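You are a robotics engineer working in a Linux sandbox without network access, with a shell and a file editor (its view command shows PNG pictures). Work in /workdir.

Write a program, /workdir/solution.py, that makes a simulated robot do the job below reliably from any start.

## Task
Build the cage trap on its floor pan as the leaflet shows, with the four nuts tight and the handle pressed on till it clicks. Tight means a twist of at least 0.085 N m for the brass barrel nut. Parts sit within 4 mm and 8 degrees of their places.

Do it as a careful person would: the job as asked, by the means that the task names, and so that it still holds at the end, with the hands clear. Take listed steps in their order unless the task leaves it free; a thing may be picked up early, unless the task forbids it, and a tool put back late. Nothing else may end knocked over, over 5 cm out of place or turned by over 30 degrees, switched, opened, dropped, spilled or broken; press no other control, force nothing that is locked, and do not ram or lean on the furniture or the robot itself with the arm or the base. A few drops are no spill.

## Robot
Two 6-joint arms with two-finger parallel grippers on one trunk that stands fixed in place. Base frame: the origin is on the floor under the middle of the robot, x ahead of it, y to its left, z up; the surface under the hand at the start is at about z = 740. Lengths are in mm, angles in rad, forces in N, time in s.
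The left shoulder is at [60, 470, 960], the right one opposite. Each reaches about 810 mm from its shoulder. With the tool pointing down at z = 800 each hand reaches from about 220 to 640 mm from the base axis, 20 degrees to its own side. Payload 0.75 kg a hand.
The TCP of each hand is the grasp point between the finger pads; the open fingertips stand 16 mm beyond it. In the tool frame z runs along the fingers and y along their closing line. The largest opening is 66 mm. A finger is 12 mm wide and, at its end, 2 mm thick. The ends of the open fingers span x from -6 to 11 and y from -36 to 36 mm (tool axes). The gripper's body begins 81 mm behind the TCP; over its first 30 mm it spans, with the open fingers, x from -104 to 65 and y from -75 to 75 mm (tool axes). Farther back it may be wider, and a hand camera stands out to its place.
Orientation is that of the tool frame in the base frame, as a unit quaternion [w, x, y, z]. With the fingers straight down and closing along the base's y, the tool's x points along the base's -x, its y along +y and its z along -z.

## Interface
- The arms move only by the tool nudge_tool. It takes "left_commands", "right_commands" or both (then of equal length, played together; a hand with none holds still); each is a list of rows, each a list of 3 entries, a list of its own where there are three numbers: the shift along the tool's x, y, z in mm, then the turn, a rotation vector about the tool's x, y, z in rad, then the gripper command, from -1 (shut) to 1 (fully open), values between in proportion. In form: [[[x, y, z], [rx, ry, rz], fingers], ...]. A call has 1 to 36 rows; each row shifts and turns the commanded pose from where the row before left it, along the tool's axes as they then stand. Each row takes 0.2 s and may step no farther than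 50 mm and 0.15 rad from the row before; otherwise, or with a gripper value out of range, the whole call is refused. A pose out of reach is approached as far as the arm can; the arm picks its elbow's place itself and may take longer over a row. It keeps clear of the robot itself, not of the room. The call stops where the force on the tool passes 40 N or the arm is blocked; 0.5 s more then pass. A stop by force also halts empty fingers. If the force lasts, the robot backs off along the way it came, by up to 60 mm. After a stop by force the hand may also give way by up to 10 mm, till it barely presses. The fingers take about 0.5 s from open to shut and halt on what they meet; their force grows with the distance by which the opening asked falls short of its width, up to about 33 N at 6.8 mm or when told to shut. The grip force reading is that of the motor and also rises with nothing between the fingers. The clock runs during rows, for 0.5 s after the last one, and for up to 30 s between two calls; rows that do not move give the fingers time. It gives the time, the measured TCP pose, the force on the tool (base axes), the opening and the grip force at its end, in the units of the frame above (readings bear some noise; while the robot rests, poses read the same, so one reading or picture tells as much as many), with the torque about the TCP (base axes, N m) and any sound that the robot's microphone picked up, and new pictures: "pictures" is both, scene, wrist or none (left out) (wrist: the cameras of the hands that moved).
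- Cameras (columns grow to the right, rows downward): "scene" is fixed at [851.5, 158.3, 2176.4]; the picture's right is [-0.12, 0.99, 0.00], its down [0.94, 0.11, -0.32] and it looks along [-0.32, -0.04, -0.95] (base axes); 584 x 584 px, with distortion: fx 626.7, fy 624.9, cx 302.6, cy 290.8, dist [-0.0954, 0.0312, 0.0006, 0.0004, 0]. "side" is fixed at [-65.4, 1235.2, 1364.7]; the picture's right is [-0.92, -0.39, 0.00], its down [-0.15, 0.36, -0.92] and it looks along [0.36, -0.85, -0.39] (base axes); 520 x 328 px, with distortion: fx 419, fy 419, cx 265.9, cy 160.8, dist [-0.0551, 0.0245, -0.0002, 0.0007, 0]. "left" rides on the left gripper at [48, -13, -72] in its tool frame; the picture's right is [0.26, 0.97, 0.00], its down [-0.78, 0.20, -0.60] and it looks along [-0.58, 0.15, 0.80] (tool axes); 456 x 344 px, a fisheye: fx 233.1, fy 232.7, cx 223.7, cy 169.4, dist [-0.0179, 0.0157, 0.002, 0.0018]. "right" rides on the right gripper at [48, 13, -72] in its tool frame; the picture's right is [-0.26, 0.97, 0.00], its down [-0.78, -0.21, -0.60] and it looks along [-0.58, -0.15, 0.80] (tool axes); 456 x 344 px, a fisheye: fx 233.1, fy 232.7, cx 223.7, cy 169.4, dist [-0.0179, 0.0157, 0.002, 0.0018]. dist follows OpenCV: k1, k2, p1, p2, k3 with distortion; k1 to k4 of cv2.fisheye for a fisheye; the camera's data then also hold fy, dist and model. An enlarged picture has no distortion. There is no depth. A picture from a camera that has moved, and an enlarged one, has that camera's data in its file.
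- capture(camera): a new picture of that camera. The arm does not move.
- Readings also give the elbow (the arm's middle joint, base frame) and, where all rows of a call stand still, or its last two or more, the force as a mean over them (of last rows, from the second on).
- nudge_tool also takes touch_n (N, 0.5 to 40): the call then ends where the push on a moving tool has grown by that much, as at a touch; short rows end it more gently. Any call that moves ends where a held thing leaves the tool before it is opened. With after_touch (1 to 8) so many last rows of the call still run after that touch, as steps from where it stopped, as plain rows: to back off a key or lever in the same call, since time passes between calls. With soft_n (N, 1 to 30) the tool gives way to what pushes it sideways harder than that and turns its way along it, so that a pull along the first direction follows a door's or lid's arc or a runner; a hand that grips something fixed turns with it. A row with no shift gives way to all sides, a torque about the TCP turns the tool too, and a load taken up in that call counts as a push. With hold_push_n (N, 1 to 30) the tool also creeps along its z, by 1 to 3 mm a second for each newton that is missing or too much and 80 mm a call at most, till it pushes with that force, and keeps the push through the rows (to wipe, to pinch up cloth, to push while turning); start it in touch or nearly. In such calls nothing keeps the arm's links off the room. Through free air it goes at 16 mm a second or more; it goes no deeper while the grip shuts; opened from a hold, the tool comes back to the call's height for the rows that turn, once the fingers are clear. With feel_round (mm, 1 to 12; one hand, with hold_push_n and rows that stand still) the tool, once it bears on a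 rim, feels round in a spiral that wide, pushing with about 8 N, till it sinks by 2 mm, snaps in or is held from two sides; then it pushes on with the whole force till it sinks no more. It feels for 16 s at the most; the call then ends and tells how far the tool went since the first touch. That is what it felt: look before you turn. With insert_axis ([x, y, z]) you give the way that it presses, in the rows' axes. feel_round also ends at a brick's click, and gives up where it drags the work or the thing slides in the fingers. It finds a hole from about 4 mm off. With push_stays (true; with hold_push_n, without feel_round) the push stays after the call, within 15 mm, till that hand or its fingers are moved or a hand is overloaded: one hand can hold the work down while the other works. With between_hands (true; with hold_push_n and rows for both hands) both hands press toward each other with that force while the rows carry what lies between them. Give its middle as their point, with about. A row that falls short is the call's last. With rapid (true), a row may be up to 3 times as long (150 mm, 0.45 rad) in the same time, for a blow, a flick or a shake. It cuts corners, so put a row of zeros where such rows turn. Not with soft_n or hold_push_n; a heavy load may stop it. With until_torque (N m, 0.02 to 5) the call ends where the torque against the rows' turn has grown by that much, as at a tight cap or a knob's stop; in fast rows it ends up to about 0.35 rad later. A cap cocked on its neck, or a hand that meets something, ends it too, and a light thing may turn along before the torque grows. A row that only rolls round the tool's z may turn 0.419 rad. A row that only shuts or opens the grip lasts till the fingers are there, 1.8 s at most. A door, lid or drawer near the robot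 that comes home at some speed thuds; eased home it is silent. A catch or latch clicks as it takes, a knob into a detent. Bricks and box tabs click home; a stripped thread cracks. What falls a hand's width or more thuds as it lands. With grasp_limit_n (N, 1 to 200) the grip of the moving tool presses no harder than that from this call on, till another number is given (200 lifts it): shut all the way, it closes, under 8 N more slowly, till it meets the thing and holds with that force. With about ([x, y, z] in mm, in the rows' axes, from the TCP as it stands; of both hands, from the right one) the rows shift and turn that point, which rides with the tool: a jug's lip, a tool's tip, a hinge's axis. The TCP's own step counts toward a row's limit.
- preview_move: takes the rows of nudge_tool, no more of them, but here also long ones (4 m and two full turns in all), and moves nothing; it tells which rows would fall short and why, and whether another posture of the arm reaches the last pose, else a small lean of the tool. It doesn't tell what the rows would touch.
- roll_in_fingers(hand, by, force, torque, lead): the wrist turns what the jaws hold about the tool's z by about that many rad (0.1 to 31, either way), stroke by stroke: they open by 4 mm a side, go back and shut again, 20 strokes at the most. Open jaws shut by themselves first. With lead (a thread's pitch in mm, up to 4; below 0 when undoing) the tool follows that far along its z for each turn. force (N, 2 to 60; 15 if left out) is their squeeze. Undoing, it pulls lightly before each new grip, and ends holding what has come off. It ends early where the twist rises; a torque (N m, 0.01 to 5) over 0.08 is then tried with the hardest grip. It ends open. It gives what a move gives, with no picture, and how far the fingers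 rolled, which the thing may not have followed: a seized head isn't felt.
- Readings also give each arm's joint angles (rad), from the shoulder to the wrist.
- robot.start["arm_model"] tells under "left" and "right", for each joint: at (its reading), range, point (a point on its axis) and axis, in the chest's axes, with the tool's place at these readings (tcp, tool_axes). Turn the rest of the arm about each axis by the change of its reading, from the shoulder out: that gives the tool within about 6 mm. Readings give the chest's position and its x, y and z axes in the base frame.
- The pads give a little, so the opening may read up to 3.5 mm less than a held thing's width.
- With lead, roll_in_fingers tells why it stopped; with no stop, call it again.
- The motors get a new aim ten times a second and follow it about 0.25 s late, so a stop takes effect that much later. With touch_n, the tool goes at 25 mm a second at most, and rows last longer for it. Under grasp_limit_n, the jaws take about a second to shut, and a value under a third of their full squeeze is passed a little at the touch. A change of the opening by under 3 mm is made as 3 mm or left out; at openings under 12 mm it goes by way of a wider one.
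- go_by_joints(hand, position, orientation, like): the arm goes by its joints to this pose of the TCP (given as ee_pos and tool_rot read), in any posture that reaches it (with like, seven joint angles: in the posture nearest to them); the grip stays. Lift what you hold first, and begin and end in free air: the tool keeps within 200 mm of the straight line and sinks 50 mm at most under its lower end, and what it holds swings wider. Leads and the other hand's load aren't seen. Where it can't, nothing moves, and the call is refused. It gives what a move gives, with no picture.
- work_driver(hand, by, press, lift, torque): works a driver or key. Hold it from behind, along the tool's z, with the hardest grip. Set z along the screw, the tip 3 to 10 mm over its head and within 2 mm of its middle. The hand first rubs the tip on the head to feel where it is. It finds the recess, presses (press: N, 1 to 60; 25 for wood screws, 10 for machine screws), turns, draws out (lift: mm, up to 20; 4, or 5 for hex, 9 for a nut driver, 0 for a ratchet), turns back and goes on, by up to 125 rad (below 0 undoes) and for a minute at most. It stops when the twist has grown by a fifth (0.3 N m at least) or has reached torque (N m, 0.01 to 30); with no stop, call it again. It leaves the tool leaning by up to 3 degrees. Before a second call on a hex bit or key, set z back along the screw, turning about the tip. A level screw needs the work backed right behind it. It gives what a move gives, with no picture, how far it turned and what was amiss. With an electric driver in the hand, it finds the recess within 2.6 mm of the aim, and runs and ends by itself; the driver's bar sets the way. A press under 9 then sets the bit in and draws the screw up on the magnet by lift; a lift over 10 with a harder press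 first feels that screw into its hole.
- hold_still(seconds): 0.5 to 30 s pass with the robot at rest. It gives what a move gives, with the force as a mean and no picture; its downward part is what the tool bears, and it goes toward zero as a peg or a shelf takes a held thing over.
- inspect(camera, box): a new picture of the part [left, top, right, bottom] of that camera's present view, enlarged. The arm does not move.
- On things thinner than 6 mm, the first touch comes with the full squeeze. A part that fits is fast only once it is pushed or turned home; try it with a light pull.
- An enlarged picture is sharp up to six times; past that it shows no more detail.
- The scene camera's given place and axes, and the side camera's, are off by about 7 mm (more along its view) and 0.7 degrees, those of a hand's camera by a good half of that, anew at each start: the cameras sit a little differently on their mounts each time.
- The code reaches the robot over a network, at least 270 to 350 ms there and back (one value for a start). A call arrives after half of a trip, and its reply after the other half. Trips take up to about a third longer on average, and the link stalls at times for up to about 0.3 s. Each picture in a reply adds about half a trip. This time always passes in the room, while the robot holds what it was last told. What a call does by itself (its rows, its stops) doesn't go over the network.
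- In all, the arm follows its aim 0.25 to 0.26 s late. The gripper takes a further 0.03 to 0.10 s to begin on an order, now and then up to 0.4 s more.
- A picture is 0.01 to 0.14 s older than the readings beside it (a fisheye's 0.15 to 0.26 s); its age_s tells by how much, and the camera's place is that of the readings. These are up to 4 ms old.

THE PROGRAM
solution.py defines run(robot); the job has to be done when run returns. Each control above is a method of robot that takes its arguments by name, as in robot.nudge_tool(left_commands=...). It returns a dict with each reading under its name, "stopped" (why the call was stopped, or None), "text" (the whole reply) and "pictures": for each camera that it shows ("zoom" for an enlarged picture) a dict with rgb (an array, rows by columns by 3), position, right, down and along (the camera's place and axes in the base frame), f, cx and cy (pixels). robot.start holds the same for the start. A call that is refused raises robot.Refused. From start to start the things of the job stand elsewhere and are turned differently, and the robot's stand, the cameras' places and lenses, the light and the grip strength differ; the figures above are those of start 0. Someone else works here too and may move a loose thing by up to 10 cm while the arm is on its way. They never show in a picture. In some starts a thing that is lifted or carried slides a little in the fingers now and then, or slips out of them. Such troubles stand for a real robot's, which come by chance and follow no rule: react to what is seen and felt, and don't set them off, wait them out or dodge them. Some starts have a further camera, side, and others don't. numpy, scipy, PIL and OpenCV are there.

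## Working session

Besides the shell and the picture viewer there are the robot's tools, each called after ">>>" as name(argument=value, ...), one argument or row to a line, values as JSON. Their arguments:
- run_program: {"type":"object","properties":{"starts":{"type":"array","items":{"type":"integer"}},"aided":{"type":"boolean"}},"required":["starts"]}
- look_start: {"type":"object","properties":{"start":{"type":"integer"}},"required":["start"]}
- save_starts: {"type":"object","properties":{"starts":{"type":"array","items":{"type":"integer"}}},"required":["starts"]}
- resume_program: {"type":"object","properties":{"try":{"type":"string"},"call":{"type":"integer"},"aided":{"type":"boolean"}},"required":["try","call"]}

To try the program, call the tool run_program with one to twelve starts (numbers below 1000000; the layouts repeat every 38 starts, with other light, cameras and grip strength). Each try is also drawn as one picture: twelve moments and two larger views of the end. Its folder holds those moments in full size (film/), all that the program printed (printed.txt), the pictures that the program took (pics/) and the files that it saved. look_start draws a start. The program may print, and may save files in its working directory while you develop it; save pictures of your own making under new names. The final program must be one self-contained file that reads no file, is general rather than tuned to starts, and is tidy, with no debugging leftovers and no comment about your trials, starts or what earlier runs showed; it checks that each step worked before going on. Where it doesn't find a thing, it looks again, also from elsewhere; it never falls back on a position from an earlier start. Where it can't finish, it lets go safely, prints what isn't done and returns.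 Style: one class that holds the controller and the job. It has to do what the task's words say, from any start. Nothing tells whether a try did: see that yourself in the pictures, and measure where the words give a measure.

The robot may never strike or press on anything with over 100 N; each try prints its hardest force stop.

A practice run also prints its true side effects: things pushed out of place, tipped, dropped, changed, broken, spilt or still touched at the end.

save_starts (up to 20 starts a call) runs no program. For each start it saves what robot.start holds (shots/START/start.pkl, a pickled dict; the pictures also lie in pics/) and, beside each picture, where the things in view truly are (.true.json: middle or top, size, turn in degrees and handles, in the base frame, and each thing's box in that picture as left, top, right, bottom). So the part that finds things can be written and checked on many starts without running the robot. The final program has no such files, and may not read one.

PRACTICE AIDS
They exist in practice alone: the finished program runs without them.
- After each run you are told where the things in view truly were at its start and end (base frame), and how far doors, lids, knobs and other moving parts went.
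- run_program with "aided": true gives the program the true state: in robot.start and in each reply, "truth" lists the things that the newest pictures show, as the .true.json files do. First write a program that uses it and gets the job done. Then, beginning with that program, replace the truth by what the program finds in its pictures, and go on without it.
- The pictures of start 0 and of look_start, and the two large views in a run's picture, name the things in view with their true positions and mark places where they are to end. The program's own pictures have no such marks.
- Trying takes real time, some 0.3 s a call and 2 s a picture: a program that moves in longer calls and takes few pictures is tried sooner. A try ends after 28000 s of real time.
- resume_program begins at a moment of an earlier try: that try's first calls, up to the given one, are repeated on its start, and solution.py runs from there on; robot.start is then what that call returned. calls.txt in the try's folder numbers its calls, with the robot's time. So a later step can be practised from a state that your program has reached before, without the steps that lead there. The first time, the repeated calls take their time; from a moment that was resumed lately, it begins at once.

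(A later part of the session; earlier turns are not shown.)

```bash
cd /workdir && cat src/g_plan.py src/h_job.py
```

```text
    # ------------------------------------------------------------ planning

    def holder(self, part):
        return next((arm for arm in self.arms if arm.held is part), None)

    @staticmethod
    def stations(tools, lift):
        """The tool's poses on its way in to a grip, and up again with the part."""
        return np.stack([tools @ rise(-BACK), tools @ rise(-BACK / 3), tools, rise(lift / 3) @ tools, rise(lift) @ tools])

    @staticmethod
    def lift(place):
        return 0 if place.aloft else place.entry + HOVER

    def efforts(self, form, places, holds, slack, lean=0.0):
        """How awkward each arm finds each grasp at each place; infinite without this much joint leeway."""
        poses = np.array([hold.pose for hold in holds])
        tools = np.array([place.pose for place in places])[:, None] @ poses
        stations = self.stations(tools, np.array([[self.lift(place)] for place in places]))[::2]
        leeway = np.array([self.leeway(self.solve(arm, stations, lean)).min(0) for arm in self.arms])
        lowest = (tools[..., Z, :3] @ skin(PALM + LENS, 999).T).min(-1) + tools[..., Z, 3]
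        off_centre = norm((apply(poses, PINCH) - form.middle)[:, :2], axis=1)
        cost = 0.15 / (0.05 + np.clip(leeway, 0, 0.6)) + tools[..., Z, Z] + off_centre / 100
        return np.where((leeway > slack) & (lowest > TABLE), cost, np.inf)

    def fits(self, arm, part, place, hold, play, solids=None):
        """Whether the arm has room to take or leave a part at a place, its jaws open by this much more."""
        solids = solids or self.kit_solids(part) + self.scenery + placed(place.pose, part.shape.solids)
        postures = self.solve(arm, self.stations(place.pose @ hold.pose, self.lift(place)))
        return all(self.clearance(arm, some, solids, hold.width + play, limit=1).min() > 0
                   for some in (postures[2], postures))

    def can_pass(self, part, place, *grips):
        """Whether two arms can hold a part at once, and each come and go, without touching."""
        for (arm, hold), (other, kept) in itertools.permutations(grips):
            solids = self.arm_solids(other, self.solve(other, place.pose @ kept.pose), kept.width)
            if not self.fits(arm, part, place, hold, 18, grown(solids, 4)):
                return False
        return True

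    def stopovers(self, part, count=120):
        """Random free places where a part can change its grasp: on the board, or in the air between the arms."""
        draw, form, solids = self.random.uniform, part.shape, self.kit_solids(part)[1:]
        headings = turn(Z, draw(0, 2 * np.pi, count))
        standing = shift(draw((-175, -400, 0), (-20, 210, 0), (count, 3))) @ headings
        middle = (self.arms[0].base + self.arms[1].base)[:3, 3] / 2
        tilts = turn(Y, draw(-2, 2, count) * (np.arange(count) % 2)) @ turn(Z, draw(0, 2 * np.pi, count))
        flying = shift(middle + draw((230, -130, 20), (390, 130, 110), (count, 3))) @ headings @ tilts @ shift(-form.middle)
        kinds = [(flying, True, 40)] + [(standing, False, 12)] * int(np.ptp(form.corners, axis=0).min() > 10)
        return [Record(pose=pose, entry=0, aloft=aloft) for poses, aloft, gap in kinds for pose in poses
                if distance(solids, apply(pose, form.skin[::1 + len(form.skin) // 400]), gap + 1).min() > gap]

    def plan(self, part, goals, ease, direct=True, indirect=True):
        """The next move of a part toward one of the goals, straight there or to a stopover; or None.

        The ease is the joint leeway, the jaws' play and the lean at the first grip that it reckons with.
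        """
        form, holder, (slack, play, lean) = part.shape, self.holder(part), ease
        holds = form.grasps + ([Record(pose=inv(holder.grip), width=holder.width)] if holder else [])
        if holder:
            starts = np.full((2, len(holds)), np.inf)
            starts[int(holder is self.arms[1]), -1] = 0
        else:
            starts = self.efforts(form, [part], holds, slack, lean)[:, 0] + self.whim * self.random.random((2, len(holds)))
        ends = self.efforts(form, goals, holds, slack)

        @functools.cache
        def can_start(a, g):
            return holder or self.fits(self.arms[a], part, part, holds[g], play)

        @functools.cache
        def landing(a, g):
            return next((goals[k] for k, in ranked(ends[a, :, g])[:6] if self.fits(self.arms[a], part, goals[k], holds[g], 10)), None)

        for a, g in ranked(starts + ends.min(1)) * direct:
            if can_start(a, g) and landing(a, g):
                return Record(part=part, arm=self.arms[a], hold=holds[g], place=landing(a, g))
        if not indirect:
            return None
        firsts, seconds = (list(itertools.islice((grip for grip in ranked(costs) if works(*grip)), 70))
                           for costs, works in ((starts, can_start), (ends.min(1), landing)))
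        if not firsts or not seconds:
            return None
        return self.plan_stopover(part, [(self.arms[a], holds[g], starts[a, g]) for a, g in firsts],
                                  [(self.arms[a], holds[g], 2 * ends[a, :, g].min()) for a, g in seconds])

    def plan_stopover(self, part, firsts, seconds):
        """The move to the best place where one of the first grips (arm, grasp, cost) can change to a second."""
        places, legs, hands, sides = self.stopovers(part), [], [], []
        for grips in (firsts, seconds):
            arms, holds, costs = zip(*grips)
            sides.append(np.array([int(arm is self.arms[1]) for arm in arms]))
            legs.append(self.efforts(part.shape, places, holds, 0.1)[sides[-1], :, np.arange(len(grips))].T + costs)
            hands.append(apply(np.array([hold.pose for hold in holds]), PINCH - grid([0], [0], (0, 40, 110))))
        gaps = norm(hands[0][:, None] - hands[1], axis=-1) / (22, 55, 150)
        passing = np.where((gaps.min(-1) > 1) & (sides[0][:, None] != sides[1]), 1 / gaps.min(-1), np.inf)
        costs = legs[0][:, :, None] + legs[1][:, None]
        costs[[place.aloft for place in places]] += passing

        @functools.cache
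        def has_room(v, leg, k):
            arm, hold, _ = (firsts, seconds)[leg][k]
            return self.fits(arm, part, places[v], hold, 16)

        for v, g, h in ranked(costs)[:5000]:
            if has_room(v, 0, g) and has_room(v, 1, h):
                if not places[v].aloft or self.can_pass(part, places[v], firsts[g][:2], seconds[h][:2]):
                    return Record(part=part, arm=firsts[g][0], hold=firsts[g][1], place=places[v], next_hold=seconds[h][1])
        return None

    def next_move(self, parts, goals, direct):
        """The easiest move of one of these like parts toward the goals; at worst to a handier place first."""
        for ease, indirect, part in itertools.product(EASES, (False, True), parts):
            if move := self.plan(part, goals, ease, direct and not indirect, indirect):
                return move
        for ease, part in itertools.product(EASES, parts):
            places = [place for place in self.stopovers(part) if not place.aloft] or [part.home]
            if move := self.plan(part, places, ease):
                return move
        raise RuntimeError(f"there is no way to bring the {parts[0].shape.name} to its place")

    # ------------------------------------------------------------ handling

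    def make_way(self, arm, postures):
        """Parks the other arm if it is idle and near these postures."""
        other = self.other(arm)
        if not other.held and self.clearance(arm, postures, self.arm_solids(other), WIDE, limit=21).min() < 20:
            self.park(other)

    def take(self, arm, part, hold):
        """Looks at a part from close by, then shuts the fingers on it."""
        giver = self.holder(part)
        play = next((play for play in (20, 14, 10) if self.fits(arm, part, part, hold, play)), 7)
        expected = part.pose @ hold.pose
        postures = self.solve(arm, self.stations(expected, 0))
        self.make_way(arm, postures)
        self.travel(arm, postures[0], hold.width + play)
        prior = spread(2, 0.04) if giver or part.entry else self.resting_prior(part.pose)
        if not self.observe(part, [arm] + ([giver] if giver else []), prior):
            if not self.observe(part, self.fixed + self.arms, prior):
                part.pose, part.entry = None, 0
                raise RuntimeError(f"the {part.shape.name} is not where it was")
        goal = part.pose @ hold.pose
        if (norm(between(expected, goal).reshape(2, 3), axis=1) > [10, 0.15]).any():
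            raise RuntimeError(f"the {part.shape.name} has shifted")
        self.glide(arm, goal @ rise(-25))
        self.glide(arm, goal, 10)
        self.settle(arm, goal, 1.6)
        self.shut(arm, hold.width, part.shape.squeeze)
        # The pads centre and square the part; it keeps only its offset in their plane.
        offset = between(shift(PINCH), inv(self.tool(arm)) @ part.pose @ hold.pose @ shift(PINCH)) * [1, 0, 1, 0, 1, 0]
        arm.held, arm.grip, arm.width = part, motion(offset, PINCH) @ inv(hold.pose), hold.width

    def gauge(self, arm, doubt=1.0):
        """Measures how the held part sits in the fingers."""
        part, tool = arm.held, self.tool(arm)
        axes = np.kron(np.eye(2), tool[:3, :3])
        prior = doubt ** 2 * axes @ spread([1.5, 0.5, 1.5], [0.008, 0.025, 0.012]) @ axes.T
        if not self.observe(part, self.arms, prior, apply(tool, PINCH)):
            raise RuntimeError(f"the {part.shape.name} is not to be seen in the {arm.name} hand")
        arm.grip = inv(self.tool(arm)) @ part.pose

    def feel_round(self, arm, goal, radius):
        """Circles and twists the held part a little round a pose, so that it finds its way in."""
        time = np.linspace(0, 1, 14)[1:]
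        angle = self.random.uniform(0, 2 * np.pi) + 13 * time
        twist = np.sin(0.6 * angle) / max(abs(arm.held.shape.corners[:, :2]).max(), 30)
        steps = radius * np.sqrt(abs(np.sin(np.pi * time)))[:, None] * np.c_[
            np.cos(angle), np.sin(angle), np.zeros((len(time), 3)), twist]
        self.follow(arm, self.solve(arm, motion(steps, goal[:3, 3]) @ goal @ inv(arm.grip)), touching=True)

    def lower(self, arm, place, stop):
        """Lowers the held part till it is no more than a height above its place, feeling round where it sticks."""
        part, stalls, checked = arm.held, 0, place.entry < 13

        def height():
            return part.pose[Z, 3] - place.pose[Z, 3]

        above = rise(place.entry + 3) @ place.pose @ inv(arm.grip)
        self.glide(arm, above, 8)
        if place.entry:
            self.settle(arm, above, [1, 1, 2.5], apply(arm.grip, part.shape.corners[::2]))
        while True:
            inside = height() < place.entry - 6
            if inside and not checked:
                self.gauge(arm, 0.5)
                checked = True
            aim = max(height() - (25 if inside else 6), stop - 5)
            self.glide(arm, rise(aim) @ place.pose @ inv(arm.grip), 8, touching=True)
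            if height() < stop:
                return
            if height() > aim + (6 if inside and aim > 0 else 2.5):
                stalls += 1
                if stalls > 7:
                    raise RuntimeError(f"the {part.shape.name} sticks {height():.0f} mm above its place")
                self.feel_round(arm, rise(height() - 3) @ place.pose, 1.2 + 0.4 * stalls)

    def put(self, arm, place, presses):
        """Puts the held part into a place, lets go and checks that it is there."""
        part = arm.held
        postures = self.solve(arm, self.stations(place.pose @ inv(arm.grip), self.lift(place)))
        self.make_way(arm, postures)
        self.travel(arm, postures[-1])
        self.watch(self.other(arm), apply(part.pose, part.shape.paint), self.tool(arm)[:3, Y], keep_off=postures[:3:2])
        self.gauge(arm)
        try:
            self.lower(arm, place, SNAP if presses else 2.2)
            if presses:
                self.press(arm, place)
        except RuntimeError:
            self.glide(arm, rise(place.pose[Z, 3] + self.lift(place) - part.pose[Z, 3]) @ self.tool(arm))
            raise
        self.loosen(arm, arm.width + 10)
        self.back_off(arm)
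        part.pose, part.entry = place.pose, place.entry
        if not self.observe(part, self.arms, spread(1, 0.015)):
            raise RuntimeError(f"the {part.shape.name} is not to be seen where it was put")
        if (norm(between(place.pose, part.pose).reshape(2, 3), axis=1) > [3.3, 0.12]).any():
            raise RuntimeError(f"the {part.shape.name} does not sit as it should")

    def press(self, arm, place):
        """Pushes the held part straight down, harder and harder, till it clicks."""
        for force in (8, 14, 20, 26, 32):
            if "click" in self.reply["text"]:
                return
            posture = self.solve(arm, rise(arm.held.pose[Z, 3] - place.pose[Z, 3]) @ place.pose @ inv(arm.grip))
            torque = gravity_torque(posture, -force / 9.81)
            push = np.clip(5 * (torque - gravity_torque(posture, 0)), -1, 1)
            self.send(arm, np.linspace(arm.command, posture - SAG * torque - push * STICTION, 4)[1:])
        if "click" not in self.reply["text"]:
            raise RuntimeError(f"the {arm.held.shape.name} has not clicked")

    def carry(self, move, goals):
        """Makes a planned move: takes the part up if need be, then puts it down or hands it over."""
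        part, arm = move.part, move.arm
        if not arm.held:
            self.take(arm, part, move.hold)
            self.glide(arm, rise(self.lift(part)) @ self.tool(arm))
            part.entry = 0
        if move.place.aloft:
            posture = self.solve(arm, move.place.pose @ inv(arm.grip))
            self.make_way(arm, posture)
            self.travel(arm, posture)
            self.take(self.other(arm), part, move.next_hold)
            self.loosen(arm, arm.width + 14)
            self.back_off(arm)
        else:
            arrives = any(move.place is goal for goal in goals)
            self.put(arm, move.place, arrives and part.shape.name == "handle")
            part.seat = move.place if arrives else None

    # ------------------------------------------------------------ nuts

    def best_stroke(self, seat):
        """The arm, the tool poses and the angle of the clockwise stroke round a nut that turns it fastest."""
        solids, strokes = self.kit_solids() + self.scenery, []
        for arm, hold in itertools.product(self.arms, grasps(14, [(0, 0, 10.5)], [0], 51)):
            step = 0.35 / (1 + 2.5 * abs(hold.pose[X, Z]))
            tools = seat @ turn(Z, -np.arange(0, 4 * np.pi, step)) @ hold.pose
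            postures = self.solve(arm, tools, 0)
            free = (self.leeway(postures) > 0.1) & (abs(np.diff(postures, axis=0, prepend=9)).max(1) < 0.6)
            if free.any():
                free[free] = self.clearance(arm, postures[free], solids, 28, limit=1) > 0
            for is_free, run in itertools.groupby(range(len(free)), free.__getitem__):
                if is_free and len(run := list(run)) > 3:
                    strokes.append(((len(run) - 1) * step / (len(run) + 12), arm, tools[run], (len(run) - 1) * step))
        if not strokes:
            raise RuntimeError("no hand can turn the nut")
        return max(strokes, key=lambda stroke: stroke[0])[1:]

    def tighten(self, part):
        """Screws a nut down its rod stroke by stroke, and on till the pads slip on it."""
        seat = shift([*part.seat.pose[:2, 3], NUT_SEAT])
        arm, tools, angle = self.best_stroke(seat)
        postures = self.solve(arm, tools[::2])

        def height():
            return apply(part.pose, part.shape.middle)[Z] - part.shape.middle[Z] - NUT_SEAT

        self.make_way(arm, postures)
        self.travel(arm, self.solve(arm, rise(30) @ tools[0]), 28)
        self.watch(self.other(arm), apply(rise(12) @ part.pose, part.shape.corners), np.zeros(3), elevations=(0.1, 0.45),
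                   keep_off=postures)
        self.glide(arm, rise(height()) @ tools[0], 10)
        spare = 0.0
        for _ in range(int(50 / angle)):
            self.settle(arm, rise(height()) @ tools[0], 1.5)
            self.shut(arm, 14, NUT_SQUEEZE)
            sinking = np.maximum(height() - np.linspace(0, angle, len(tools)) * PITCH / (2 * np.pi), 0) - 1
            self.follow(arm, self.solve(arm, rise(sinking) @ tools)[1:], touching=True)
            spare = spare + angle if height() < 0.7 else 0.0
            self.loosen(arm, 28)
            if spare > 3:
                self.glide(arm, rise(30) @ self.tool(arm))
                return
            self.follow(arm, self.solve(arm, rise(sinking[-1] + 1.5) @ tools[-2::-1]), pause=1)
            self.observe(part, self.arms, spread([0.4, 0.4, 1.5], 0.01))
        self.glide(arm, rise(30) @ self.tool(arm))
        raise RuntimeError("the nut does not go down its thread")

    # ------------------------------------------------------------ the job

    def recover(self):
        """Takes stock after a failed step: what is no longer in a hand has to be sought anew."""
        for arm in self.arms:
            if arm.held and arm.opening < max(arm.width - 6, 0.9):
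                arm.held.pose = None
                self.loosen(arm, WIDE)
            elif arm.held:
                arm.held.pose = self.tool(arm) @ arm.grip

    def install(self, form, seat):
        """Brings a part of this shape into its seat, trying again after whatever goes wrong."""
        goals = [Record(**{**vars(seat), "pose": seat.pose @ like}) for like in form.likes]
        failures = 0
        for _ in range(12):
            self.whim = 0.4 * failures
            try:
                self.seek(form)
                parts = self.spares(form)
                parts = [part for part in parts if part.seat or self.holder(part)] or parts
                if not parts[0].seat:
                    self.carry(self.next_move(parts, goals, failures % 3 < 2 or not self.holder(parts[0])), goals)
                    continue
                if form.name == "nut":
                    self.tighten(parts[0])
                parts[0].done = True
                return
            except RuntimeError as error:
                failures += 1
                if failures > 5:
                    raise
                print(f"Trying again, since {error}.")
                self.recover()
        raise RuntimeError(f"the {form.name} does not get to its place")

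    def prepare(self):
        self.find_jig()
        for arm in self.arms:
            self.calibrate(arm)
            self.park(arm)
        self.survey(self.fixed[:1] + self.arms)

    def build(self):
        try:
            self.prepare()
            for form, _, seats in self.steps:
                for seat in seats:
                    self.install(form, seat)
        except (RuntimeError, self.robot.Refused) as error:
            print(f"Stopped, since {error}. Not done: {', '.join(part.shape.name for part in self.parts if not part.done)}.")
        for arm in self.arms:
            self.park(arm)


def run(robot):
    TrapBuilder(robot).build()
```

```bash
cd /workdir && cat src/d_vision.py src/e_calib.py src/f_find.py
```

```text
    # ------------------------------------------------------------ pictures

    def camera_pose(self, camera, joints=None):
        return (self.tool(camera, joints) if camera.moves else camera.base) @ camera.mount

    @staticmethod
    def raw_pixels(camera, local):
        """Where points of a camera's frame lie in its whole picture."""
        lens = camera.lens
        angle = np.arctan2(norm(local[..., :2], axis=-1, keepdims=True), local[..., 2:])
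        radius = angle if lens.get("model") == "fisheye" else np.tan(np.minimum(angle, 1.0))
        k1, k2 = lens.get("dist", (0, 0))[:2]
        radius = radius * (1 + k1 * radius ** 2 + k2 * radius ** 4)
        return unit(local[..., :2]) * radius * lens["f"] + [lens["cx"], lens["cy"]]

    def look(self, camera, points, margin=12.0):
        """An enlarged picture of these points and a margin (mm) round them, or None if they are out of view."""
        pose = self.camera_pose(camera)
        local = apply(inv(pose), points)
        size = np.array(camera.lens["rgb"].shape[1::-1])
        pixels, border = self.raw_pixels(camera, local), margin * camera.lens["f"] / norm(local, axis=1).mean()
        low, high = np.clip([pixels.min(0) - border, pixels.max(0) + border], 0, size)
        if (high - low).min() < 1.2 * border:
            return None
        side = np.clip((high - low).max(), size.max() / 6, 250 if camera.moves else size.min())
        corner = np.clip((low + high - side) / 2, 0, size - side)
        picture = self.robot.inspect(camera=camera.name, box=[int(v) for v in (*corner, *(corner + side))])
        return self.new_view(camera, picture["pictures"]["zoom"])

    def pictures(self, cameras, points, margin=12.0):
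        return [view for view in (self.look(camera, points, margin) for camera in cameras) if view]

    def new_view(self, camera, picture):
        """A picture with its camera's pose and with the arms as they stood in it."""
        if camera.moves:
            camera.joints = unchain(inv(self.shoulder(camera)) @ self.picture_pose(picture) @ inv(camera.nominal_mount))
        arms = [each for arm in self.arms for each in self.arm_solids(arm, lens=arm is not camera)]
        return Record(camera=camera, joints=camera.joints, pose=self.camera_pose(camera), arms=arms, maps={},
                      image=picture["rgb"].astype(np.float32), focal=picture["f"],
                      centre=np.array([picture["cx"], picture["cy"]]) - 0.5, size=np.array(picture["rgb"].shape[1::-1]))

    @staticmethod
    def project(view, points, pose=np.eye(4)):
        local = apply(inv(view.pose) @ pose, points)
        return local[..., :2] / np.maximum(local[..., 2:], 1) * view.focal + view.centre

    def outline(self, view, form, pose, solids):
        """The edge points of a shape that a view should show, with their pixels and normals."""
        eye = view.pose[:3, 3]
        points, tangents = apply(pose, form.edges[:, :3]), form.edges[:, 3:6] @ pose[:3, :3].T
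        points = points + form.edges[:, 6:] * unit(np.cross(tangents, eye - points))
        pixels = self.project(view, points)
        normals = unit(self.project(view, points + 0.1 * tangents) - pixels)[:, ::-1] * [-1, 1]
        slants = np.round(np.arctan2(normals[:, 1], normals[:, 0]) * 8 / np.pi).astype(int) % 8
        keep = np.flatnonzero(((pixels > 5) & (pixels < view.size - 6)).all(1))
        keep = self.random.permutation(keep)[:3000]
        keep = keep[~hidden(solids + view.arms + placed(pose, form.solids), points[keep], eye)]
        cells = (pixels[keep] // 4) @ [8, 8000] + slants[keep]
        keep = keep[np.sort(np.unique(cells, return_index=True)[1])]
        return Record(view=view, points=points[keep], pixels=pixels[keep], normals=normals[keep], slants=slants[keep])

    @staticmethod
    def edge_map(view, blur):
        """For eight directions, how much more edge there is near each pixel than around it."""
        if not view.maps:
            image = cv2.GaussianBlur(view.image, (0, 0), 0.9)
            across, down = cv2.Sobel(image, -1, 1, 0) / 4, cv2.Sobel(image, -1, 0, 1) / 4
            xx, xy, yy = (across * across).sum(2), (across * down).sum(2), (down * down).sum(2)
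            strength = np.clip((np.sqrt(xx + yy) - 5) / 25, 0, 1)
            view.maps[0] = [np.float32(strength * ((c * c * xx + 2 * c * s * xy + s * s * yy) / (xx + yy + 1e-3)) ** 4)
                            for c, s in ((np.cos(a), np.sin(a)) for a in np.arange(8, dtype=np.float32) * np.pi / 8)]
        if blur not in view.maps:
            near = [cv2.GaussianBlur(layer, (0, 0), blur) for layer in view.maps[0]]
            window = (8 * blur + 9,) * 2
            view.maps[blur] = np.array([layer - cv2.blur(layer, window) for layer in near]) * np.hypot(1, blur / 1.5)
            view.maps[blur][:, [0, -1]] = view.maps[blur][:, :, [0, -1]] = 0
        return view.maps[blur]

    def rate(self, outlines, motions, blur, count=160):
        """How well the outlines lie on edges after each motion."""
        total = np.zeros(len(motions))
        for line in outlines:
            pixels = self.project(line.view, line.points[:count], motions)
            pixels = np.clip(pixels + 0.5, 0, line.view.size - 1).astype(int)
            values = self.edge_map(line.view, blur)[line.slants[:count], pixels[..., 1], pixels[..., 0]]
            total += values.sum(1) * max(1, len(line.points) / count)
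        return total / max(sum(len(line.points) for line in outlines), 20)

    @staticmethod
    def slopes(line, pivot):
        """How many pixels each edge point moves along its normal for each component of a step."""
        local = apply(inv(line.view.pose), line.points)
        ahead = -(line.normals * local[:, :2]).sum(1) / local[:, Z]
        slope = (np.c_[line.normals, ahead] * line.view.focal / local[:, 2:]) @ line.view.pose[:3, :3].T
        return np.c_[slope, np.cross(line.points - pivot, slope)]

    @staticmethod
    def crossings(line, reach):
        """The offsets (pixels) and strengths of the edges along each point's normal."""
        steps = np.arange(-reach - 2, reach + 3)
        tangents = line.normals[:, None, ::-1] * [1, -1]
        track = line.pixels[:, None] + steps[:, None] * line.normals[:, None]
        strips = np.array([cv2.remap(line.view.image, np.float32(track + side * tangents), None, cv2.INTER_LINEAR,
                                     borderMode=cv2.BORDER_REPLICATE) for side in (-2, 0, 2)])
        change = norm(strips.mean(0)[:, 2:] - strips.mean(0)[:, :-2], axis=2)
        before, peak, after = change[:, :-2], change[:, 1:-1], change[:, 2:]
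        askew = norm(strips[2] - strips[0], axis=2)[:, 2:-2]
        is_peak = (peak > before) & (peak >= after)
        offsets = steps[2:-2] + is_peak * 0.5 * (before - after) / np.minimum(before - 2 * peak + after, -1e-6)
        return offsets, is_peak * np.clip((peak - 0.7 * askew - 4) / 20, 0, 1)

    def hunt(self, outlines, pivot, prior):
        """The step within a prior that lays the outlines on edges best, by a narrowing random search."""
        root = np.linalg.cholesky(prior)
        slopes = np.concatenate([self.slopes(line, pivot) for line in outlines]) @ root
        _, widths, axes = np.linalg.svd(slopes / np.sqrt(len(slopes)), full_matrices=False)
        best, reach = np.zeros((1, 6)), np.full(6, 1.2)
        for blur in [size for size in (8, 4, 2) if size < widths[0] / 2] + [2, 1, 1]:
            count = int(np.clip(60 * np.prod(np.maximum(reach * widths / blur, 1)), 600, 12000))
            tries = np.r_[best, best[np.arange(count) % len(best)] + self.random.normal(size=(count, 6)) * reach]
            scores = np.concatenate([self.rate(outlines, motion(batch @ axes @ root.T, pivot), blur)
                                     for batch in np.array_split(tries, 1 + count // 1500)])
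            best = tries[np.argsort(0.002 * (tries ** 2).sum(1) - scores)[:6 * blur]]
            reach = np.minimum(0.9 * blur / (widths + 1e-9), 0.6)
        return best[0] @ axes @ root.T

    def align(self, views, form, pose, prior, solids, pivot=None, search=True):
        """Fits a shape's pose to the edges in the views; the prior is that of a step about the pivot."""
        pivot = apply(pose, form.middle) if pivot is None else pivot
        fit = Record(pose=pose, step=np.zeros(6), match=0.0, count=0, information=np.zeros((6, 6)), covariance=prior)
        for blur in [None] * search + [2.0, 1.1, 0.8]:
            outlines = [self.outline(view, form, fit.pose, solids) for view in views]
            outlines = [line for line in outlines if len(line.points) > 8]
            if not outlines:
                break
            if blur is None:
                fit.step = self.hunt(outlines, pivot, prior)
            else:
                self.refine(fit, outlines, pivot + fit.step[:3], prior, blur)
            fit.pose = motion(fit.step, pivot) @ pose
        return fit

    def refine(self, fit, outlines, pivot, prior, blur):
        """Improves a fit by least squares over the edges near its outlines, weighted by how near they are."""
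        slopes = np.concatenate([self.slopes(line, pivot) for line in outlines])
        offsets, strengths = np.concatenate([self.crossings(line, int(3 * blur + 1)) for line in outlines], 1)
        offsets += (slopes @ fit.step)[:, None]
        trust = min(1.0, 60 / len(slopes))  # neighbouring points share their errors
        for _ in range(8):
            weights = strengths * np.exp(-0.5 * ((offsets - (slopes @ fit.step)[:, None]) / blur) ** 2)
            weights /= weights.sum(1, keepdims=True) + 0.15
            fit.information = trust * slopes.T @ (slopes * weights.sum(1, keepdims=True)) / blur ** 2
            fit.covariance = inv(fit.information + inv(prior))
            fit.step = fit.covariance @ (trust * slopes.T @ (weights * offsets).sum(1) / blur ** 2)
        fit.match, fit.count = weights.sum() / len(slopes), len(slopes)

    # ------------------------------------------------------------ calibration

    def sensitivity(self, camera, joints):
        """How a camera's pose changes with the errors of its base, its joints' zeros and its mount."""
        pose = self.camera_pose(camera, joints)
        pivots, axes = hinges(self.frames(camera, joints)) if camera.moves else np.zeros((2, 6, 3))
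        pivots, axes = np.r_[[camera.base[:3, 3]] * 3, pivots], np.r_[np.eye(3), axes]
        turns = np.c_[np.cross(axes, pose[:3, 3] - pivots), axes]
        return np.c_[np.eye(6, 3), turns.T, np.kron(np.eye(2), pose[:3, :3])]

    def camera_doubt(self, camera, joints):
        slopes = self.sensitivity(camera, joints)
        return slopes @ camera.covariance @ slopes.T + JITTER

    def register(self, views):
        """Fits the jig in views from one standpoint, and recalibrates their camera if it is found."""
        camera, pose = views[0].camera, views[0].pose
        prior = 2 * self.camera_doubt(camera, views[0].joints)
        fit = self.align(views, self.jig.shape, np.eye(4), prior, self.kit_solids(self.jig), pose[:3, 3])
        if fit.match < 0.4 or fit.count < 150:
            return False
        weight = np.linalg.solve(np.eye(6) + fit.information @ JITTER, fit.information)
        measured = np.linalg.solve(fit.information + inv(spread(50, 0.3)), inv(fit.covariance) @ fit.step)
        camera.sightings.append((views[0].joints, inv(motion(measured, pose[:3, 3])) @ pose, weight))
        self.recalibrate(camera)
        for view in views:
            view.pose = self.camera_pose(camera, view.joints)
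        return True

    def recalibrate(self, camera):
        """Finds the errors that explain all of a camera's sightings best, discounting stray ones."""
        for round_ in range(6):
            information, pull = np.diag(camera.doubt ** -2), -camera.error / camera.doubt ** 2
            for joints, pose, weight in camera.sightings:
                miss, slopes = between(self.camera_pose(camera, joints), pose), self.sensitivity(camera, joints)
                if round_ > 1:
                    weight = weight / (1 + miss @ weight @ miss / 30)
                information += slopes.T @ weight @ slopes
                pull += slopes.T @ weight @ miss
            camera.covariance = inv(information)
            camera.error = camera.error + camera.covariance @ pull
            camera.base = motion(camera.error[:6], camera.nominal_base[:3, 3]) @ camera.nominal_base
            camera.zero, camera.mount = camera.error[6:12], camera.nominal_mount @ motion(camera.error[12:])

    def find_jig(self):
        """Swings the arms aside, searches the table for the jig and moves the origin of all poses to it."""
        for arm in self.arms:
            self.synchronise(arm, np.array([0.8 * arm.side, -0.25, 1.85, 0, 1.5, 0]))
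        middle = shift([550, 0, 740 - TABLE])
        steps = grid(np.arange(-200, 201, 10), np.arange(-300, 301, 10), [0], [0], [0], np.arange(-0.4, 0.41, 0.04))
        for camera in self.fixed * 2:
            view = self.look(camera, apply(middle, self.jig.shape.corners), 200)
            lines = [self.outline(view, self.jig.shape, middle, [])]
            motions = motion(steps, middle[:3, 3])
            scores = np.concatenate([self.rate(lines, batch, 2, 300) for batch in np.array_split(motions, 60)])
            guess = motions[scores.argmax()] @ middle
            fit = self.align([view], self.jig.shape, guess, spread([10, 10, 20], 0.02), [])
            if fit.match > 0.45:
                break
        else:
            raise RuntimeError("the jig is not to be seen")
        eye = camera.base[:3, 3]
        yaw = np.arctan2(fit.pose[Y, X], fit.pose[X, X])
        to_kit = shift(apply(inv(fit.pose), eye)) @ turn(Z, -yaw) @ shift(-eye)
        self.scenery = ROOM + placed(to_kit, STAND)
        for camera in self.cameras.values():
            camera.base = camera.nominal_base = to_kit @ camera.nominal_base

    def vantages(self, arm, target, ranges, elevations, count=1500):
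        """Random postures from which the hand's camera has a point ahead of the fingers."""
        draw = self.random.uniform
        sights = (shift(target) @ turn(Z, draw(-np.pi, np.pi, count)) @ turn(Y, np.pi / 2 + draw(*elevations, count))
                  @ rise(-draw(*ranges, count)) @ turn(Z, draw(-np.pi, np.pi, count)))
        postures = self.solve(arm, sights @ turn(X, -0.38) @ inv(arm.mount))
        return postures[self.leeway(postures) > 0.1]

    def calibrate(self, arm):
        """Looks at the pan from postures that tell most about the arm's errors, till these are known."""
        pan = grid((-85, 85), (-145, 145), (0, 100))
        for _ in range(20):
            if len(arm.sightings) == 9:
                return
            postures = self.vantages(arm, [0, 0, 30], (250, 380), (0.6, 1.5))[:80]
            doubts = np.array([self.camera_doubt(arm, joints) for joints in postures])
            worth = np.linalg.slogdet(doubts + 4 * JITTER)[1] - 0.6 * abs(postures - arm.joints).max(1)
            margin = 50.0 if len(arm.sightings) < 3 else 25.0
            for joints in postures[np.argsort(-worth)]:
                room = self.clearance(arm, joints, self.obstacles(arm), WIDE, limit=margin + 1)[0]
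                if room > margin and self.route(arm, joints, margin):
                    self.travel(arm, joints, margin=margin)
                    self.register([self.look(arm, pan)])
                    break
        raise RuntimeError(f"the {arm.name} arm could not be calibrated")


    # ------------------------------------------------------------ finding parts

    def observe(self, part, cameras, prior, pivot=None):
        """Updates a part's pose from new pictures; False if they don't show it near where it should be."""
        views = self.pictures(cameras, apply(part.pose, part.shape.corners))
        fits = [self.align(views, part.shape, part.pose, scale * prior, self.kit_solids(part), pivot) for scale in (1, 12)]
        fit = fits[bool(fits[1].match > fits[0].match + 0.06)]
        if fit.match > SURE_MATCH and fit.count > 30:
            part.pose = fit.pose
        return part.pose is fit.pose

    def colours(self, view, points):
        """A view's colours at these points; black outside it."""
        pixels = np.float32(self.project(view, points)).reshape(-1, points.shape[-2], 2)
        return cv2.remap(view.image, pixels, None, cv2.INTER_LINEAR).reshape(points.shape)

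    def has_colour(self, view, points, colour):
        red, green, blue = np.moveaxis(self.colours(view, points) * view.camera.balance, -1, 0)
        low, high = np.transpose(colour)
        measures = np.stack([(red + 3) / (green + 3), (green + 3) / (blue + 3), green], -1)
        return ((measures > low) & (measures < high)).all(-1)

    def spots(self, views, form):
        """The places on the board and round it where the views agree on a part's colour."""
        xs, ys = np.arange(-240, 190, 2), np.arange(-490, 490, 2)
        points = grid(xs, ys, [0]).reshape(len(xs), len(ys), 3)
        points[..., Z] = ground(points) + min(form.middle[Z], 13)
        for view in views:
            board = self.colours(view, points)[points[..., Z] > 0]
            if board.any(1).sum() > 3000:
                view.camera.balance = BOARD_COLOUR / np.median(board[board.any(1)], axis=0)
        masks = np.array([self.has_colour(view, points, form.colour) for view in views])
        cells = masks.any(0)
        known = grown(self.kit_solids(), 1.5)
        seen = np.array([self.colours(view, points).any(2)[cells]
                         & ~hidden(known + view.arms, points[cells], view.pose[:3, 3]) for view in views])
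        cover, spots = np.zeros(cells.shape), []
        cover[cells] = (masks[:, cells] & seen).sum(0) / (seen.sum(0) + 0.5)
        cover = cv2.GaussianBlur(cover, (0, 0), 2)
        while cover.max() > 0.25 and len(spots) < 8:
            spots.append(points[np.unravel_index(cover.argmax(), cover.shape)])
            cover[norm(points - spots[-1], axis=2) < 12 + 0.5 * np.ptp(form.paint, axis=0).max()] = 0
        return spots

    def coloured_share(self, views, form, poses):
        """How much of a part has its colour in the views, for each pose."""
        shares = [self.has_colour(view, apply(poses, form.paint[::2]), form.colour).mean(-1) for view in views]
        return np.sort(shares, axis=0)[-2:].mean(0)

    def recognise(self, views, form, spot):
        """The best fit of a part that rests somehow near a spot."""
        reach, solids, guesses = 9 + 0.35 * np.ptp(form.paint, axis=0).max(), self.kit_solids(), []
        offsets = grid(*[np.linspace(-reach, reach, 27)] * 2, [0])
        for rest in form.rests:
            pose = shift(spot - apply(rest, form.paint.mean(0))) @ rest
            points = apply(pose, form.skin)
            points = points[np.argsort(points[:, Z])[:len(points) // 2:1 + len(points) // 60]] + offsets[:, None]
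            motions = shift(offsets) @ rise((ground(points) - points[..., Z]).max(1))
            motions = motions[np.argsort(-self.coloured_share(views, form, motions @ pose))[:120]]
            scores = self.rate([self.outline(view, form, pose, []) for view in views], motions, 2, 80)
            guesses.append((scores.max(), motions[scores.argmax()] @ pose))
        fits = [self.align(views, form, pose, self.resting_prior(pose), solids)
                for _, pose in sorted(guesses, key=lambda guess: -guess[0])[:2 + len(guesses) // 25]]
        for fit in fits:
            fit.match *= min(1, self.coloured_share(views, form, fit.pose) / 0.5, fit.count / 40)
        return max(fits, key=lambda fit: fit.match * fit.count ** 0.3 * (1.06 if is_upright(fit.pose) else 1))

    @staticmethod
    def resting_prior(pose):
        return spread([2, 2, 0.4], [0.005, 0.005, 0.06]) if is_upright(pose) else spread(2, 0.09)

    def survey(self, cameras):
        """Looks over the board for the parts whose places are not known, and closely where one may be."""
        tiles, views = [grid((-250, 190), (y - 170, y + 170), (0, 30)) for y in (-320, 0, 320)], []
        for camera in cameras:
            own = [view for view in (self.look(camera, tile) for tile in tiles) if view]
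            views += own if own and self.register(own) else []
        for form in {part.shape.name: part.shape for part in self.parts if part.pose is None}.values():
            for spot in self.spots(views, form):
                missing = [part for part in self.parts if part.shape is form and part.pose is None]
                close = self.pictures(cameras, spot[None], 12 + np.ptp(form.corners, axis=0).max()) if missing else []
                if close and (fit := self.recognise(close, form, spot)).match > FOUND_MATCH:
                    missing[0].pose = fit.pose

    def seek(self, form):
        """Searches from ever new standpoints till a spare part of this shape is found."""
        for attempt in range(5):
            if self.spares(form):
                return
            for arm in self.arms:
                if attempt:
                    self.watch(arm, grid((-200, 120), arm.side * np.array([0, 400]), [20]), self.random.normal(size=3),
                               (380, 520), (0.7, 1.4), stay=False)
                else:
                    self.park(arm)
            self.survey(self.fixed[:1 + attempt] + self.arms)
        if not self.spares(form):
            raise RuntimeError(f"no {form.name} is to be seen")

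    def spares(self, form):
        return [part for part in self.parts if part.shape is form and part.pose is not None and not part.done]

    def watch(self, arm, points, axis, ranges=(220, 400), elevations=(0.15, 0.8), keep_off=(), stay=True):
        """Brings an idle arm's camera to where it sees these points well, if possible along an axis."""
        other, target = self.other(arm), points.mean(0)
        screens = self.kit_solids(other.held) + self.arm_solids(other)
        solids = self.obstacles(arm) + [each for joints in keep_off for each in self.arm_solids(other, joints)]
        postures = np.r_[[arm.joints], self.vantages(arm, target, ranges, elevations, 3000)[:50]]
        cameras = self.camera_pose(arm, postures)
        sights = target - cameras[:, :3, 3]
        worth = np.array([1 - hidden(screens, points, eye).mean() for eye in cameras[:, :3, 3]])
        worth *= (0.7 + abs(unit(sights) @ unit(axis))) * np.minimum(380 / norm(sights, axis=1), 1)
        worth[0] *= 1.5 * stay * (unit(sights[0]) @ (cameras[0] @ turn(X, 0.38))[:3, Z] > 0.95)
        for joints in postures[np.argsort(0.1 * abs(postures - arm.joints).max(1) - worth)]:
            if self.clearance(arm, joints, solids, WIDE, limit=26)[0] < 25:
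                continue
            if (joints == arm.joints).all():
                return
            if stops := self.route(arm, joints):
                self.traverse(arm, stops, WIDE)
                return
        self.park(arm)
```

```bash
cd /workdir && cat tools/mock.py dev/harness.py tools/build.py tools/off.py dev/e3.py tools/mont.py
```

```text
"""Kinematic mock: planner, routing and reach on given layouts (no physics, no pictures)."""
from off import *
import time,traceback,os
VERB=os.environ.get('V')
class Robot:
    class Refused(Exception): pass
    def __init__(s):
        s.q={'left':np.array([.8,-.25,1.85,0,1.5,0]),'right':np.array([-.8,-.25,1.85,0,1.5,0])}; s.cmd={k:chain(v)[-1] for k,v in s.q.items()}; s.open={'left':66,'right':66}; s.t=0; s.n=0; s.width=0; s.pics=0
        s.start=s.reply(); s.start['pictures']={k:dict(position=[0,0,0],right=[1,0,0],down=[0,1,0],along=[0,0,1]) for k in('scene','left','right')}
    def reply(s):
        r=dict(stopped=None,text='click',t=s.t)
        for k,q in s.q.items():
            sd=1 if k=='left' else -1; T=shift([60,470*sd,960])@chain(q)[-1]
            r[k+'_ee_pos']=T[:3,3]; r[k+'_tool_rot']=np.roll(Rotation.from_matrix(T[:3,:3]).as_quat(),1); r[k+'_joint angles']=np.insert(q*[-sd,1,1,-sd,1,-sd],2,0); r[k+'_opening']=s.open[k]
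            r[k+'_ft_force']=r[k+'_wrist_torque']=[0,0,0]; r[k+'_finger_force']=30
        return r
    def nudge_tool(s,left_commands=None,right_commands=None,rapid=False,**kw):
        for k,rows in(('left',left_commands),('right',right_commands)):
            for d,w,g in rows or []:
                assert norm(d)<=50*(1+2*rapid) and norm(w)<=.15*(1+2*rapid) and abs(g)<=1 and len(rows)<=36,(d,w,g)
                s.cmd[k]=s.cmd[k]@motion(np.r_[d,w]); c=unchain(s.cmd[k]); tq=gravity_torque(c,0.02); c=c+SAG*tq; f=STICTION+STICTION_GAIN*abs(tq)
                assert abs(c-s.q[k]).max()<1.0,(c,s.q[k])
                s.q[k]=np.clip(s.q[k],c-f,c+f); o=max((g+1)*33,s.width-1) if g>-1 or s.open[k]>s.width else s.open[k]
                if g==-1 and 'grasp_limit_n' not in kw: o=s.open[k]
                s.t+=.2+.4*(o!=s.open[k] and not any(d)); s.open[k]=o
        s.t+=.85; s.n+=1; return s.reply()
class B(TrapBuilder):
    def observe(self,part,cams,*a): self.robot.pics+=len(cams); self.robot.t+=.5*len(cams); return True
    def shut(self,arm,width,sq): self.robot.width=width; super().shut(arm,width,sq)
    def survey(self,c): raise RuntimeError('survey')
    def plan(self,part,goals,ease,*a,**k):
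        m=super().plan(part,goals,ease,*a,**k)
        if m: self.trace+=f" {m.arm.name[0].upper()}{EASES.index(ease) or ''}{'' if any(m.place is g for g in goals) and len(goals)<=len(part.shape.likes)*5 else 'air' if m.place.aloft else 'down'}"
        if m and VERB: print('   plan',part.shape.name,m.arm.name,'pinch',apply(m.hold.pose,PINCH),'z',(part.pose@m.hold.pose)[:3,2],'->',m.place.pose[:3,3],(m.place.pose@m.hold.pose)[:3,2],self.solve(m.arm,m.place.pose@m.hold.pose))
        return m
    def tighten(self,part):
        part.pose=rise(-THREAD)@part.pose; super().tighten(part)
    def best_stroke(self,seat):
        r=super().best_stroke(seat); self.trace+=f" ({r[0].name[0]}{r[2]:.1f})"; return r
def loose_for(s,b,rng):
    L=pickle.load(open('/workdir/v/loose2.pkl','rb'))
    if s in (1,2,4,7,10,14,16,19): return L[s]
    out=[]
    if s<20:
        for t in truth(s):
            for n in('nut','bait cup'):
                if t['name'].endswith(n): out.append((n,shift([*t['kit'][:2],float(ground(t['kit']))])))
    return out
def trial(s,off=None):
    rng=np.random.default_rng(s); r=Robot(); b=B(r); dx,dy=off or OFF[s%20]; to_kit=shift([-470.-dx,-60-dy,-758]); b.scenery=ROOM+placed(to_kit,STAND); b.trace=''
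    st=load('/workdir/runs/014_start1/state/*cal.pkl')
    for a,o in zip(b.arms,st.arms):
        a.base=to_kit@a.nominal_base@motion(rng.normal(0,[6,6,6,.005,.005,.005])); a.zero=rng.normal(0,[.015,.008,.01,.045,.03,.05]); a.mount=o.nominal_mount
    L=loose_for(s,b,rng)
    for p in b.parts:
        k=next((k for k,(n,_) in enumerate(L) if n==p.shape.name),None)
        if p.pose is None and k is not None: p.pose=L.pop(k)[1]
    for p in b.parts:
        while p.pose is None:
            far=rng.random()<.2 and p.shape.name!='nut'
            xy=[rng.uniform(85,150),rng.uniform(-150,150)] if far else [rng.uniform(-225,-30),rng.uniform(-430,60)]
            rests=p.shape.rests; edge=ground(np.array(xy))<0
            R=turn(Z,rng.uniform(0,7))@(np.eye(4) if not edge or rng.random()<.4 else turn(Y,rng.choice([-1,1])*np.pi/2) if p.shape.name!='bait cup' else np.eye(4))
            T=shift([*xy,0])@R@shift(-p.shape.paint.mean(0)); P=apply(T,p.shape.skin)
            if len(set(ground(apply(T,p.shape.paint))))>1: continue
            T=rise((ground(P)-P[:,2]).max())@T
            if apply(T,p.shape.skin)[:,2].min()<ground(np.array(xy))+1 and distance(b.kit_solids()[1:]+ROOM[1:],apply(T,p.shape.skin)).min()>14: p.pose=T
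    t0=time.time(); ok=True
    for a in b.arms: b.note(r.reply()); a.command=a.joints; b.park(a)
    for form,_,seats in b.steps:
        b.trace+=' |'+form.name.split()[-1][:4]
        for seat in seats:
            try: b.install(form,seat); b.trace+=','
            except RuntimeError as e:
                ok=False; b.trace+=f' FAIL[{e}]'
                if VERB: traceback.print_exc()
                p=next((a.held for a in b.arms if a.held),None) or b.spares(form)[0]; p.pose=seat.pose; p.done=True
                for a in b.arms: a.held=None; b.loosen(a,66)
    print(s,(dx,dy),'OK' if ok else 'FAILED',f'sim {r.t:.0f} calls {r.n} pics {r.pics} cpu {time.time()-t0:.0f}',b.trace,flush=True)
if __name__=='__main__':
    for a in sys.argv[1:]:
        v=[int(x) for x in a.split(',')]; trial(v[0],v[1:] or None)
import os, pickle, time, traceback, sys
np.set_printoptions(precision=2, suppress=True, linewidth=200)
START = int(os.getcwd().rsplit('start', 1)[1].split('_')[0]) if 'start' in os.getcwd() else -1


class Proxy:
    def __init__(self, robot):
        self._r = robot; self.start = robot.start; self.Refused = robot.Refused; self.n = 0; self.t = 0; self.truth = robot.start.get('truth')
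        self.f = open('replies.txt', 'w')

    def __getattr__(self, k):
        def call(**kw):
            r = getattr(self._r, k)(**kw); self.n += 1; self.t = r.get('t', self.t)
            if r.get('truth'): self.truth = r['truth']
            extra = [l for l in r['text'].split('\n') if l and not l.startswith(('left_', 'right_', 't:', 'chest', 'truth'))]
            self.f.write(f"{self.n} {k} t={self.t} {' | '.join(extra)[:600]}\n"); self.f.flush()
            if 'ound' in r['text'] and k != 'inspect': log('SOUND', [l for l in extra if 'ound' in l])
            return r
        return call


LOG = open('log.txt', 'w'); T0 = time.time(); PX = None
def log(*a):
    print(f"[{PX.n if PX else 0} t{PX.t if PX else 0:.0f} w{time.time()-T0:.0f}]", *[round(float(x), 2) if isinstance(x, (float, np.floating)) else x for x in a], file=LOG, flush=True)


class Dev(TrapBuilder):
    shot = 0

    def __init__(self, robot):
        global PX
        PX = Proxy(robot)
        super().__init__(PX)

    def draw(self, views, form, pose, solids, tag, before=None):
        ims = []
        state = self.random.bit_generator.state
        for v in views:
            im = np.ascontiguousarray(v.image[:, :, ::-1].astype(np.uint8))
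            if form is not None:
                for p, col in ((before, (255, 255, 0)), (pose, (0, 0, 255))):
                    if p is not None:
                        for u, w in self.outline(v, form, p, solids).pixels: cv2.circle(im, (int(u * 16), int(w * 16)), 10, col, -1, cv2.LINE_AA, 4)
            cv2.putText(im, f'{PX.n} {tag} {v.camera.name}', (3, 12), 0, .45, (0, 255, 255), 1)
            ims.append(cv2.resize(im, (456 * im.shape[1] // im.shape[0], 456), interpolation=cv2.INTER_AREA))
        self.random.bit_generator.state = state
        os.makedirs('dbg', exist_ok=True); Dev.shot += 1
        if ims: cv2.imwrite(f'dbg/{PX.n:04d}_{Dev.shot:03d}_{tag.split()[0]}.jpg', np.hstack(ims), [1, 88])

    def register(self, views):
        p0 = views[0].pose; ok = super().register(views); f = self.lastfit
        log('register', views[0].camera.name, ok, 'match', f.match, f.count, 'step', f.step * [1, 1, 1, 1e3, 1e3, 1e3], 'moved', between(p0, views[0].pose) * [1, 1, 1, 1e3, 1e3, 1e3])
        self.draw(views, self.jig.shape, np.eye(4), self.kit_solids(self.jig), 'reg %.2f' % f.match)
        return ok

    def align(self, *a, **k):
        self.lastfit = super().align(*a, **k); return self.lastfit

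    def save(self, tag):
        d = {k: v for k, v in vars(self).items() if k not in ('robot', 'lastfit')}
        d['reply'] = {k: v for k, v in self.reply.items() if k != 'pictures'}
        os.makedirs('state', exist_ok=True); pickle.dump(d, open(f'state/{PX.n:04d}_{tag}.pkl', 'wb')); log('saved', tag)

    def load(self, path):
        vars(self).update(pickle.load(open(path, 'rb')))
import glob,sys,os
os.chdir('/workdir')
src=''.join(open(f).read() for f in sorted(glob.glob('src/[a-z]_*.py')))
open('core.py','w').write(src)
if len(sys.argv)>1:
    if sys.argv[1]=='final': open('solution.py','w').write(src)
    else: open('solution.py','w').write(src+'\n\n'+open('dev/harness.py').read()+'\n\n'+open(f'dev/{sys.argv[2]}.py').read())
import sys,pickle,glob,json
sys.path.insert(0,'/workdir')
import core
from core import *
np.set_printoptions(precision=2,suppress=True,linewidth=200)
OFF={0:(0,0),1:(50,50),2:(100,-150),3:(50,-150),4:(0,50),5:(100,-100),6:(50,0),7:(0,-50),8:(0,-50),9:(50,-100),10:(50,-100),11:(50,0),12:(150,0),13:(100,-50),14:(50,-50),15:(0,0),16:(50,-50),17:(50,-50),18:(100,0),19:(50,-150)}
SURV=[1,2,3,4,5,7,10,12,14,16,18,19]
def truth(s):
    o=np.array([470+OFF[s][0],60+OFF[s][1],758.])
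    return [dict(t,kit=np.array(t['centre'])-o) for t in json.load(open(f'/workdir/shots/{s}/pics/000_scene.true.json'))['things']]
def load(path,cls=None):
    cls=cls or TrapBuilder
    b=cls.__new__(cls); vars(b).update(pickle.load(open(glob.glob(path)[0],'rb')))
    for v in getattr(b,'V',[]): v.image=v.image.astype(np.float32)
    return b
def run(robot):
    b = Dev(robot); V = []; C = []
    def keep(v):
        v.maps = {}; v.image = v.image.astype(np.uint8); return v
    try:
        for k in range(4): b.parts.append(Record(shape=post(), pose=shift([-85, -200 - 62 * k, 0])))
        b.parts.append(Record(shape=shutter(), pose=shift([-105, 245, 0])))
        b.find_jig()
        for a in b.arms: b.calibrate(a); b.park(a)
        b.save('cal')
        cams = [b.fixed[0]] + b.arms
        for c in cams:
            vs = [v for v in (b.look(c, grid((-250, 190), (y - 170, y + 170), (0, 30))) for y in (-320, 0, 320)) if v]
            b.register(vs); V += [keep(v) for v in vs]
        L = pickle.load(open('/workdir/v/loose.pkl', 'rb'))[START]
        for name, pose in L:
            C.append((name, pose, [keep(v) for v in (b.look(c, apply(pose, np.array([[0, 0, 8]])), 65 if name in ('handle', 'lever') else 40) for c in cams) if v]))
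        b.N = []
        for name, pose in L:
            if name == 'handle' or (name == 'lever' and START in (10, 4, 7)) or (name == 'nut' and pose[2, 2] < .5):
                t = apply(pose, np.array([0, 0, 10.])); a = b.arms[int(t[1] < 0)]
                for k in range(3):
                    P = b.vantages(a, t, (150, 230), ((0.45, 0.7), (0.5, 0.9), (1.2, 1.5))[k], 5000)
                    for q in P[:100]:
                        if b.clearance(a, q, b.obstacles(a), WIDE, limit=26)[0] > 25 and b.route(a, q):
                            b.travel(a, q); b.N.append((name, pose, keep(b.look(a, t[None], 20 if name == 'nut' else 55)))); break
                b.park(a)
    except Exception:
        log(traceback.format_exc()); print(traceback.format_exc()[-300:])
    b.V = V; b.C = C; b.save('survey')
import sys,cv2,numpy as np
def mont(files,out,cols=3,size=None,labels=True):
    ims=[cv2.imread(f) if isinstance(f,str) else f for f in files]
    if size: ims=[cv2.resize(i,(size,int(size*i.shape[0]/i.shape[1])),interpolation=cv2.INTER_CUBIC) for i in ims]
    h=max(i.shape[0] for i in ims); w=max(i.shape[1] for i in ims)
    rows=(len(ims)+cols-1)//cols
    M=np.zeros((rows*h,cols*w,3),np.uint8)
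    for k,i in enumerate(ims):
        M[k//cols*h:k//cols*h+i.shape[0],k%cols*w:k%cols*w+i.shape[1]]=i
        if labels and isinstance(files[k],str): cv2.putText(M,files[k].split('/')[-1][:-4],(k%cols*w+4,k//cols*h+14),0,0.45,(0,255,255),1)
    cv2.imwrite(out,M)
if __name__=='__main__':
    mont(sys.argv[4:],sys.argv[1],int(sys.argv[2]),int(sys.argv[3]) or None)
```

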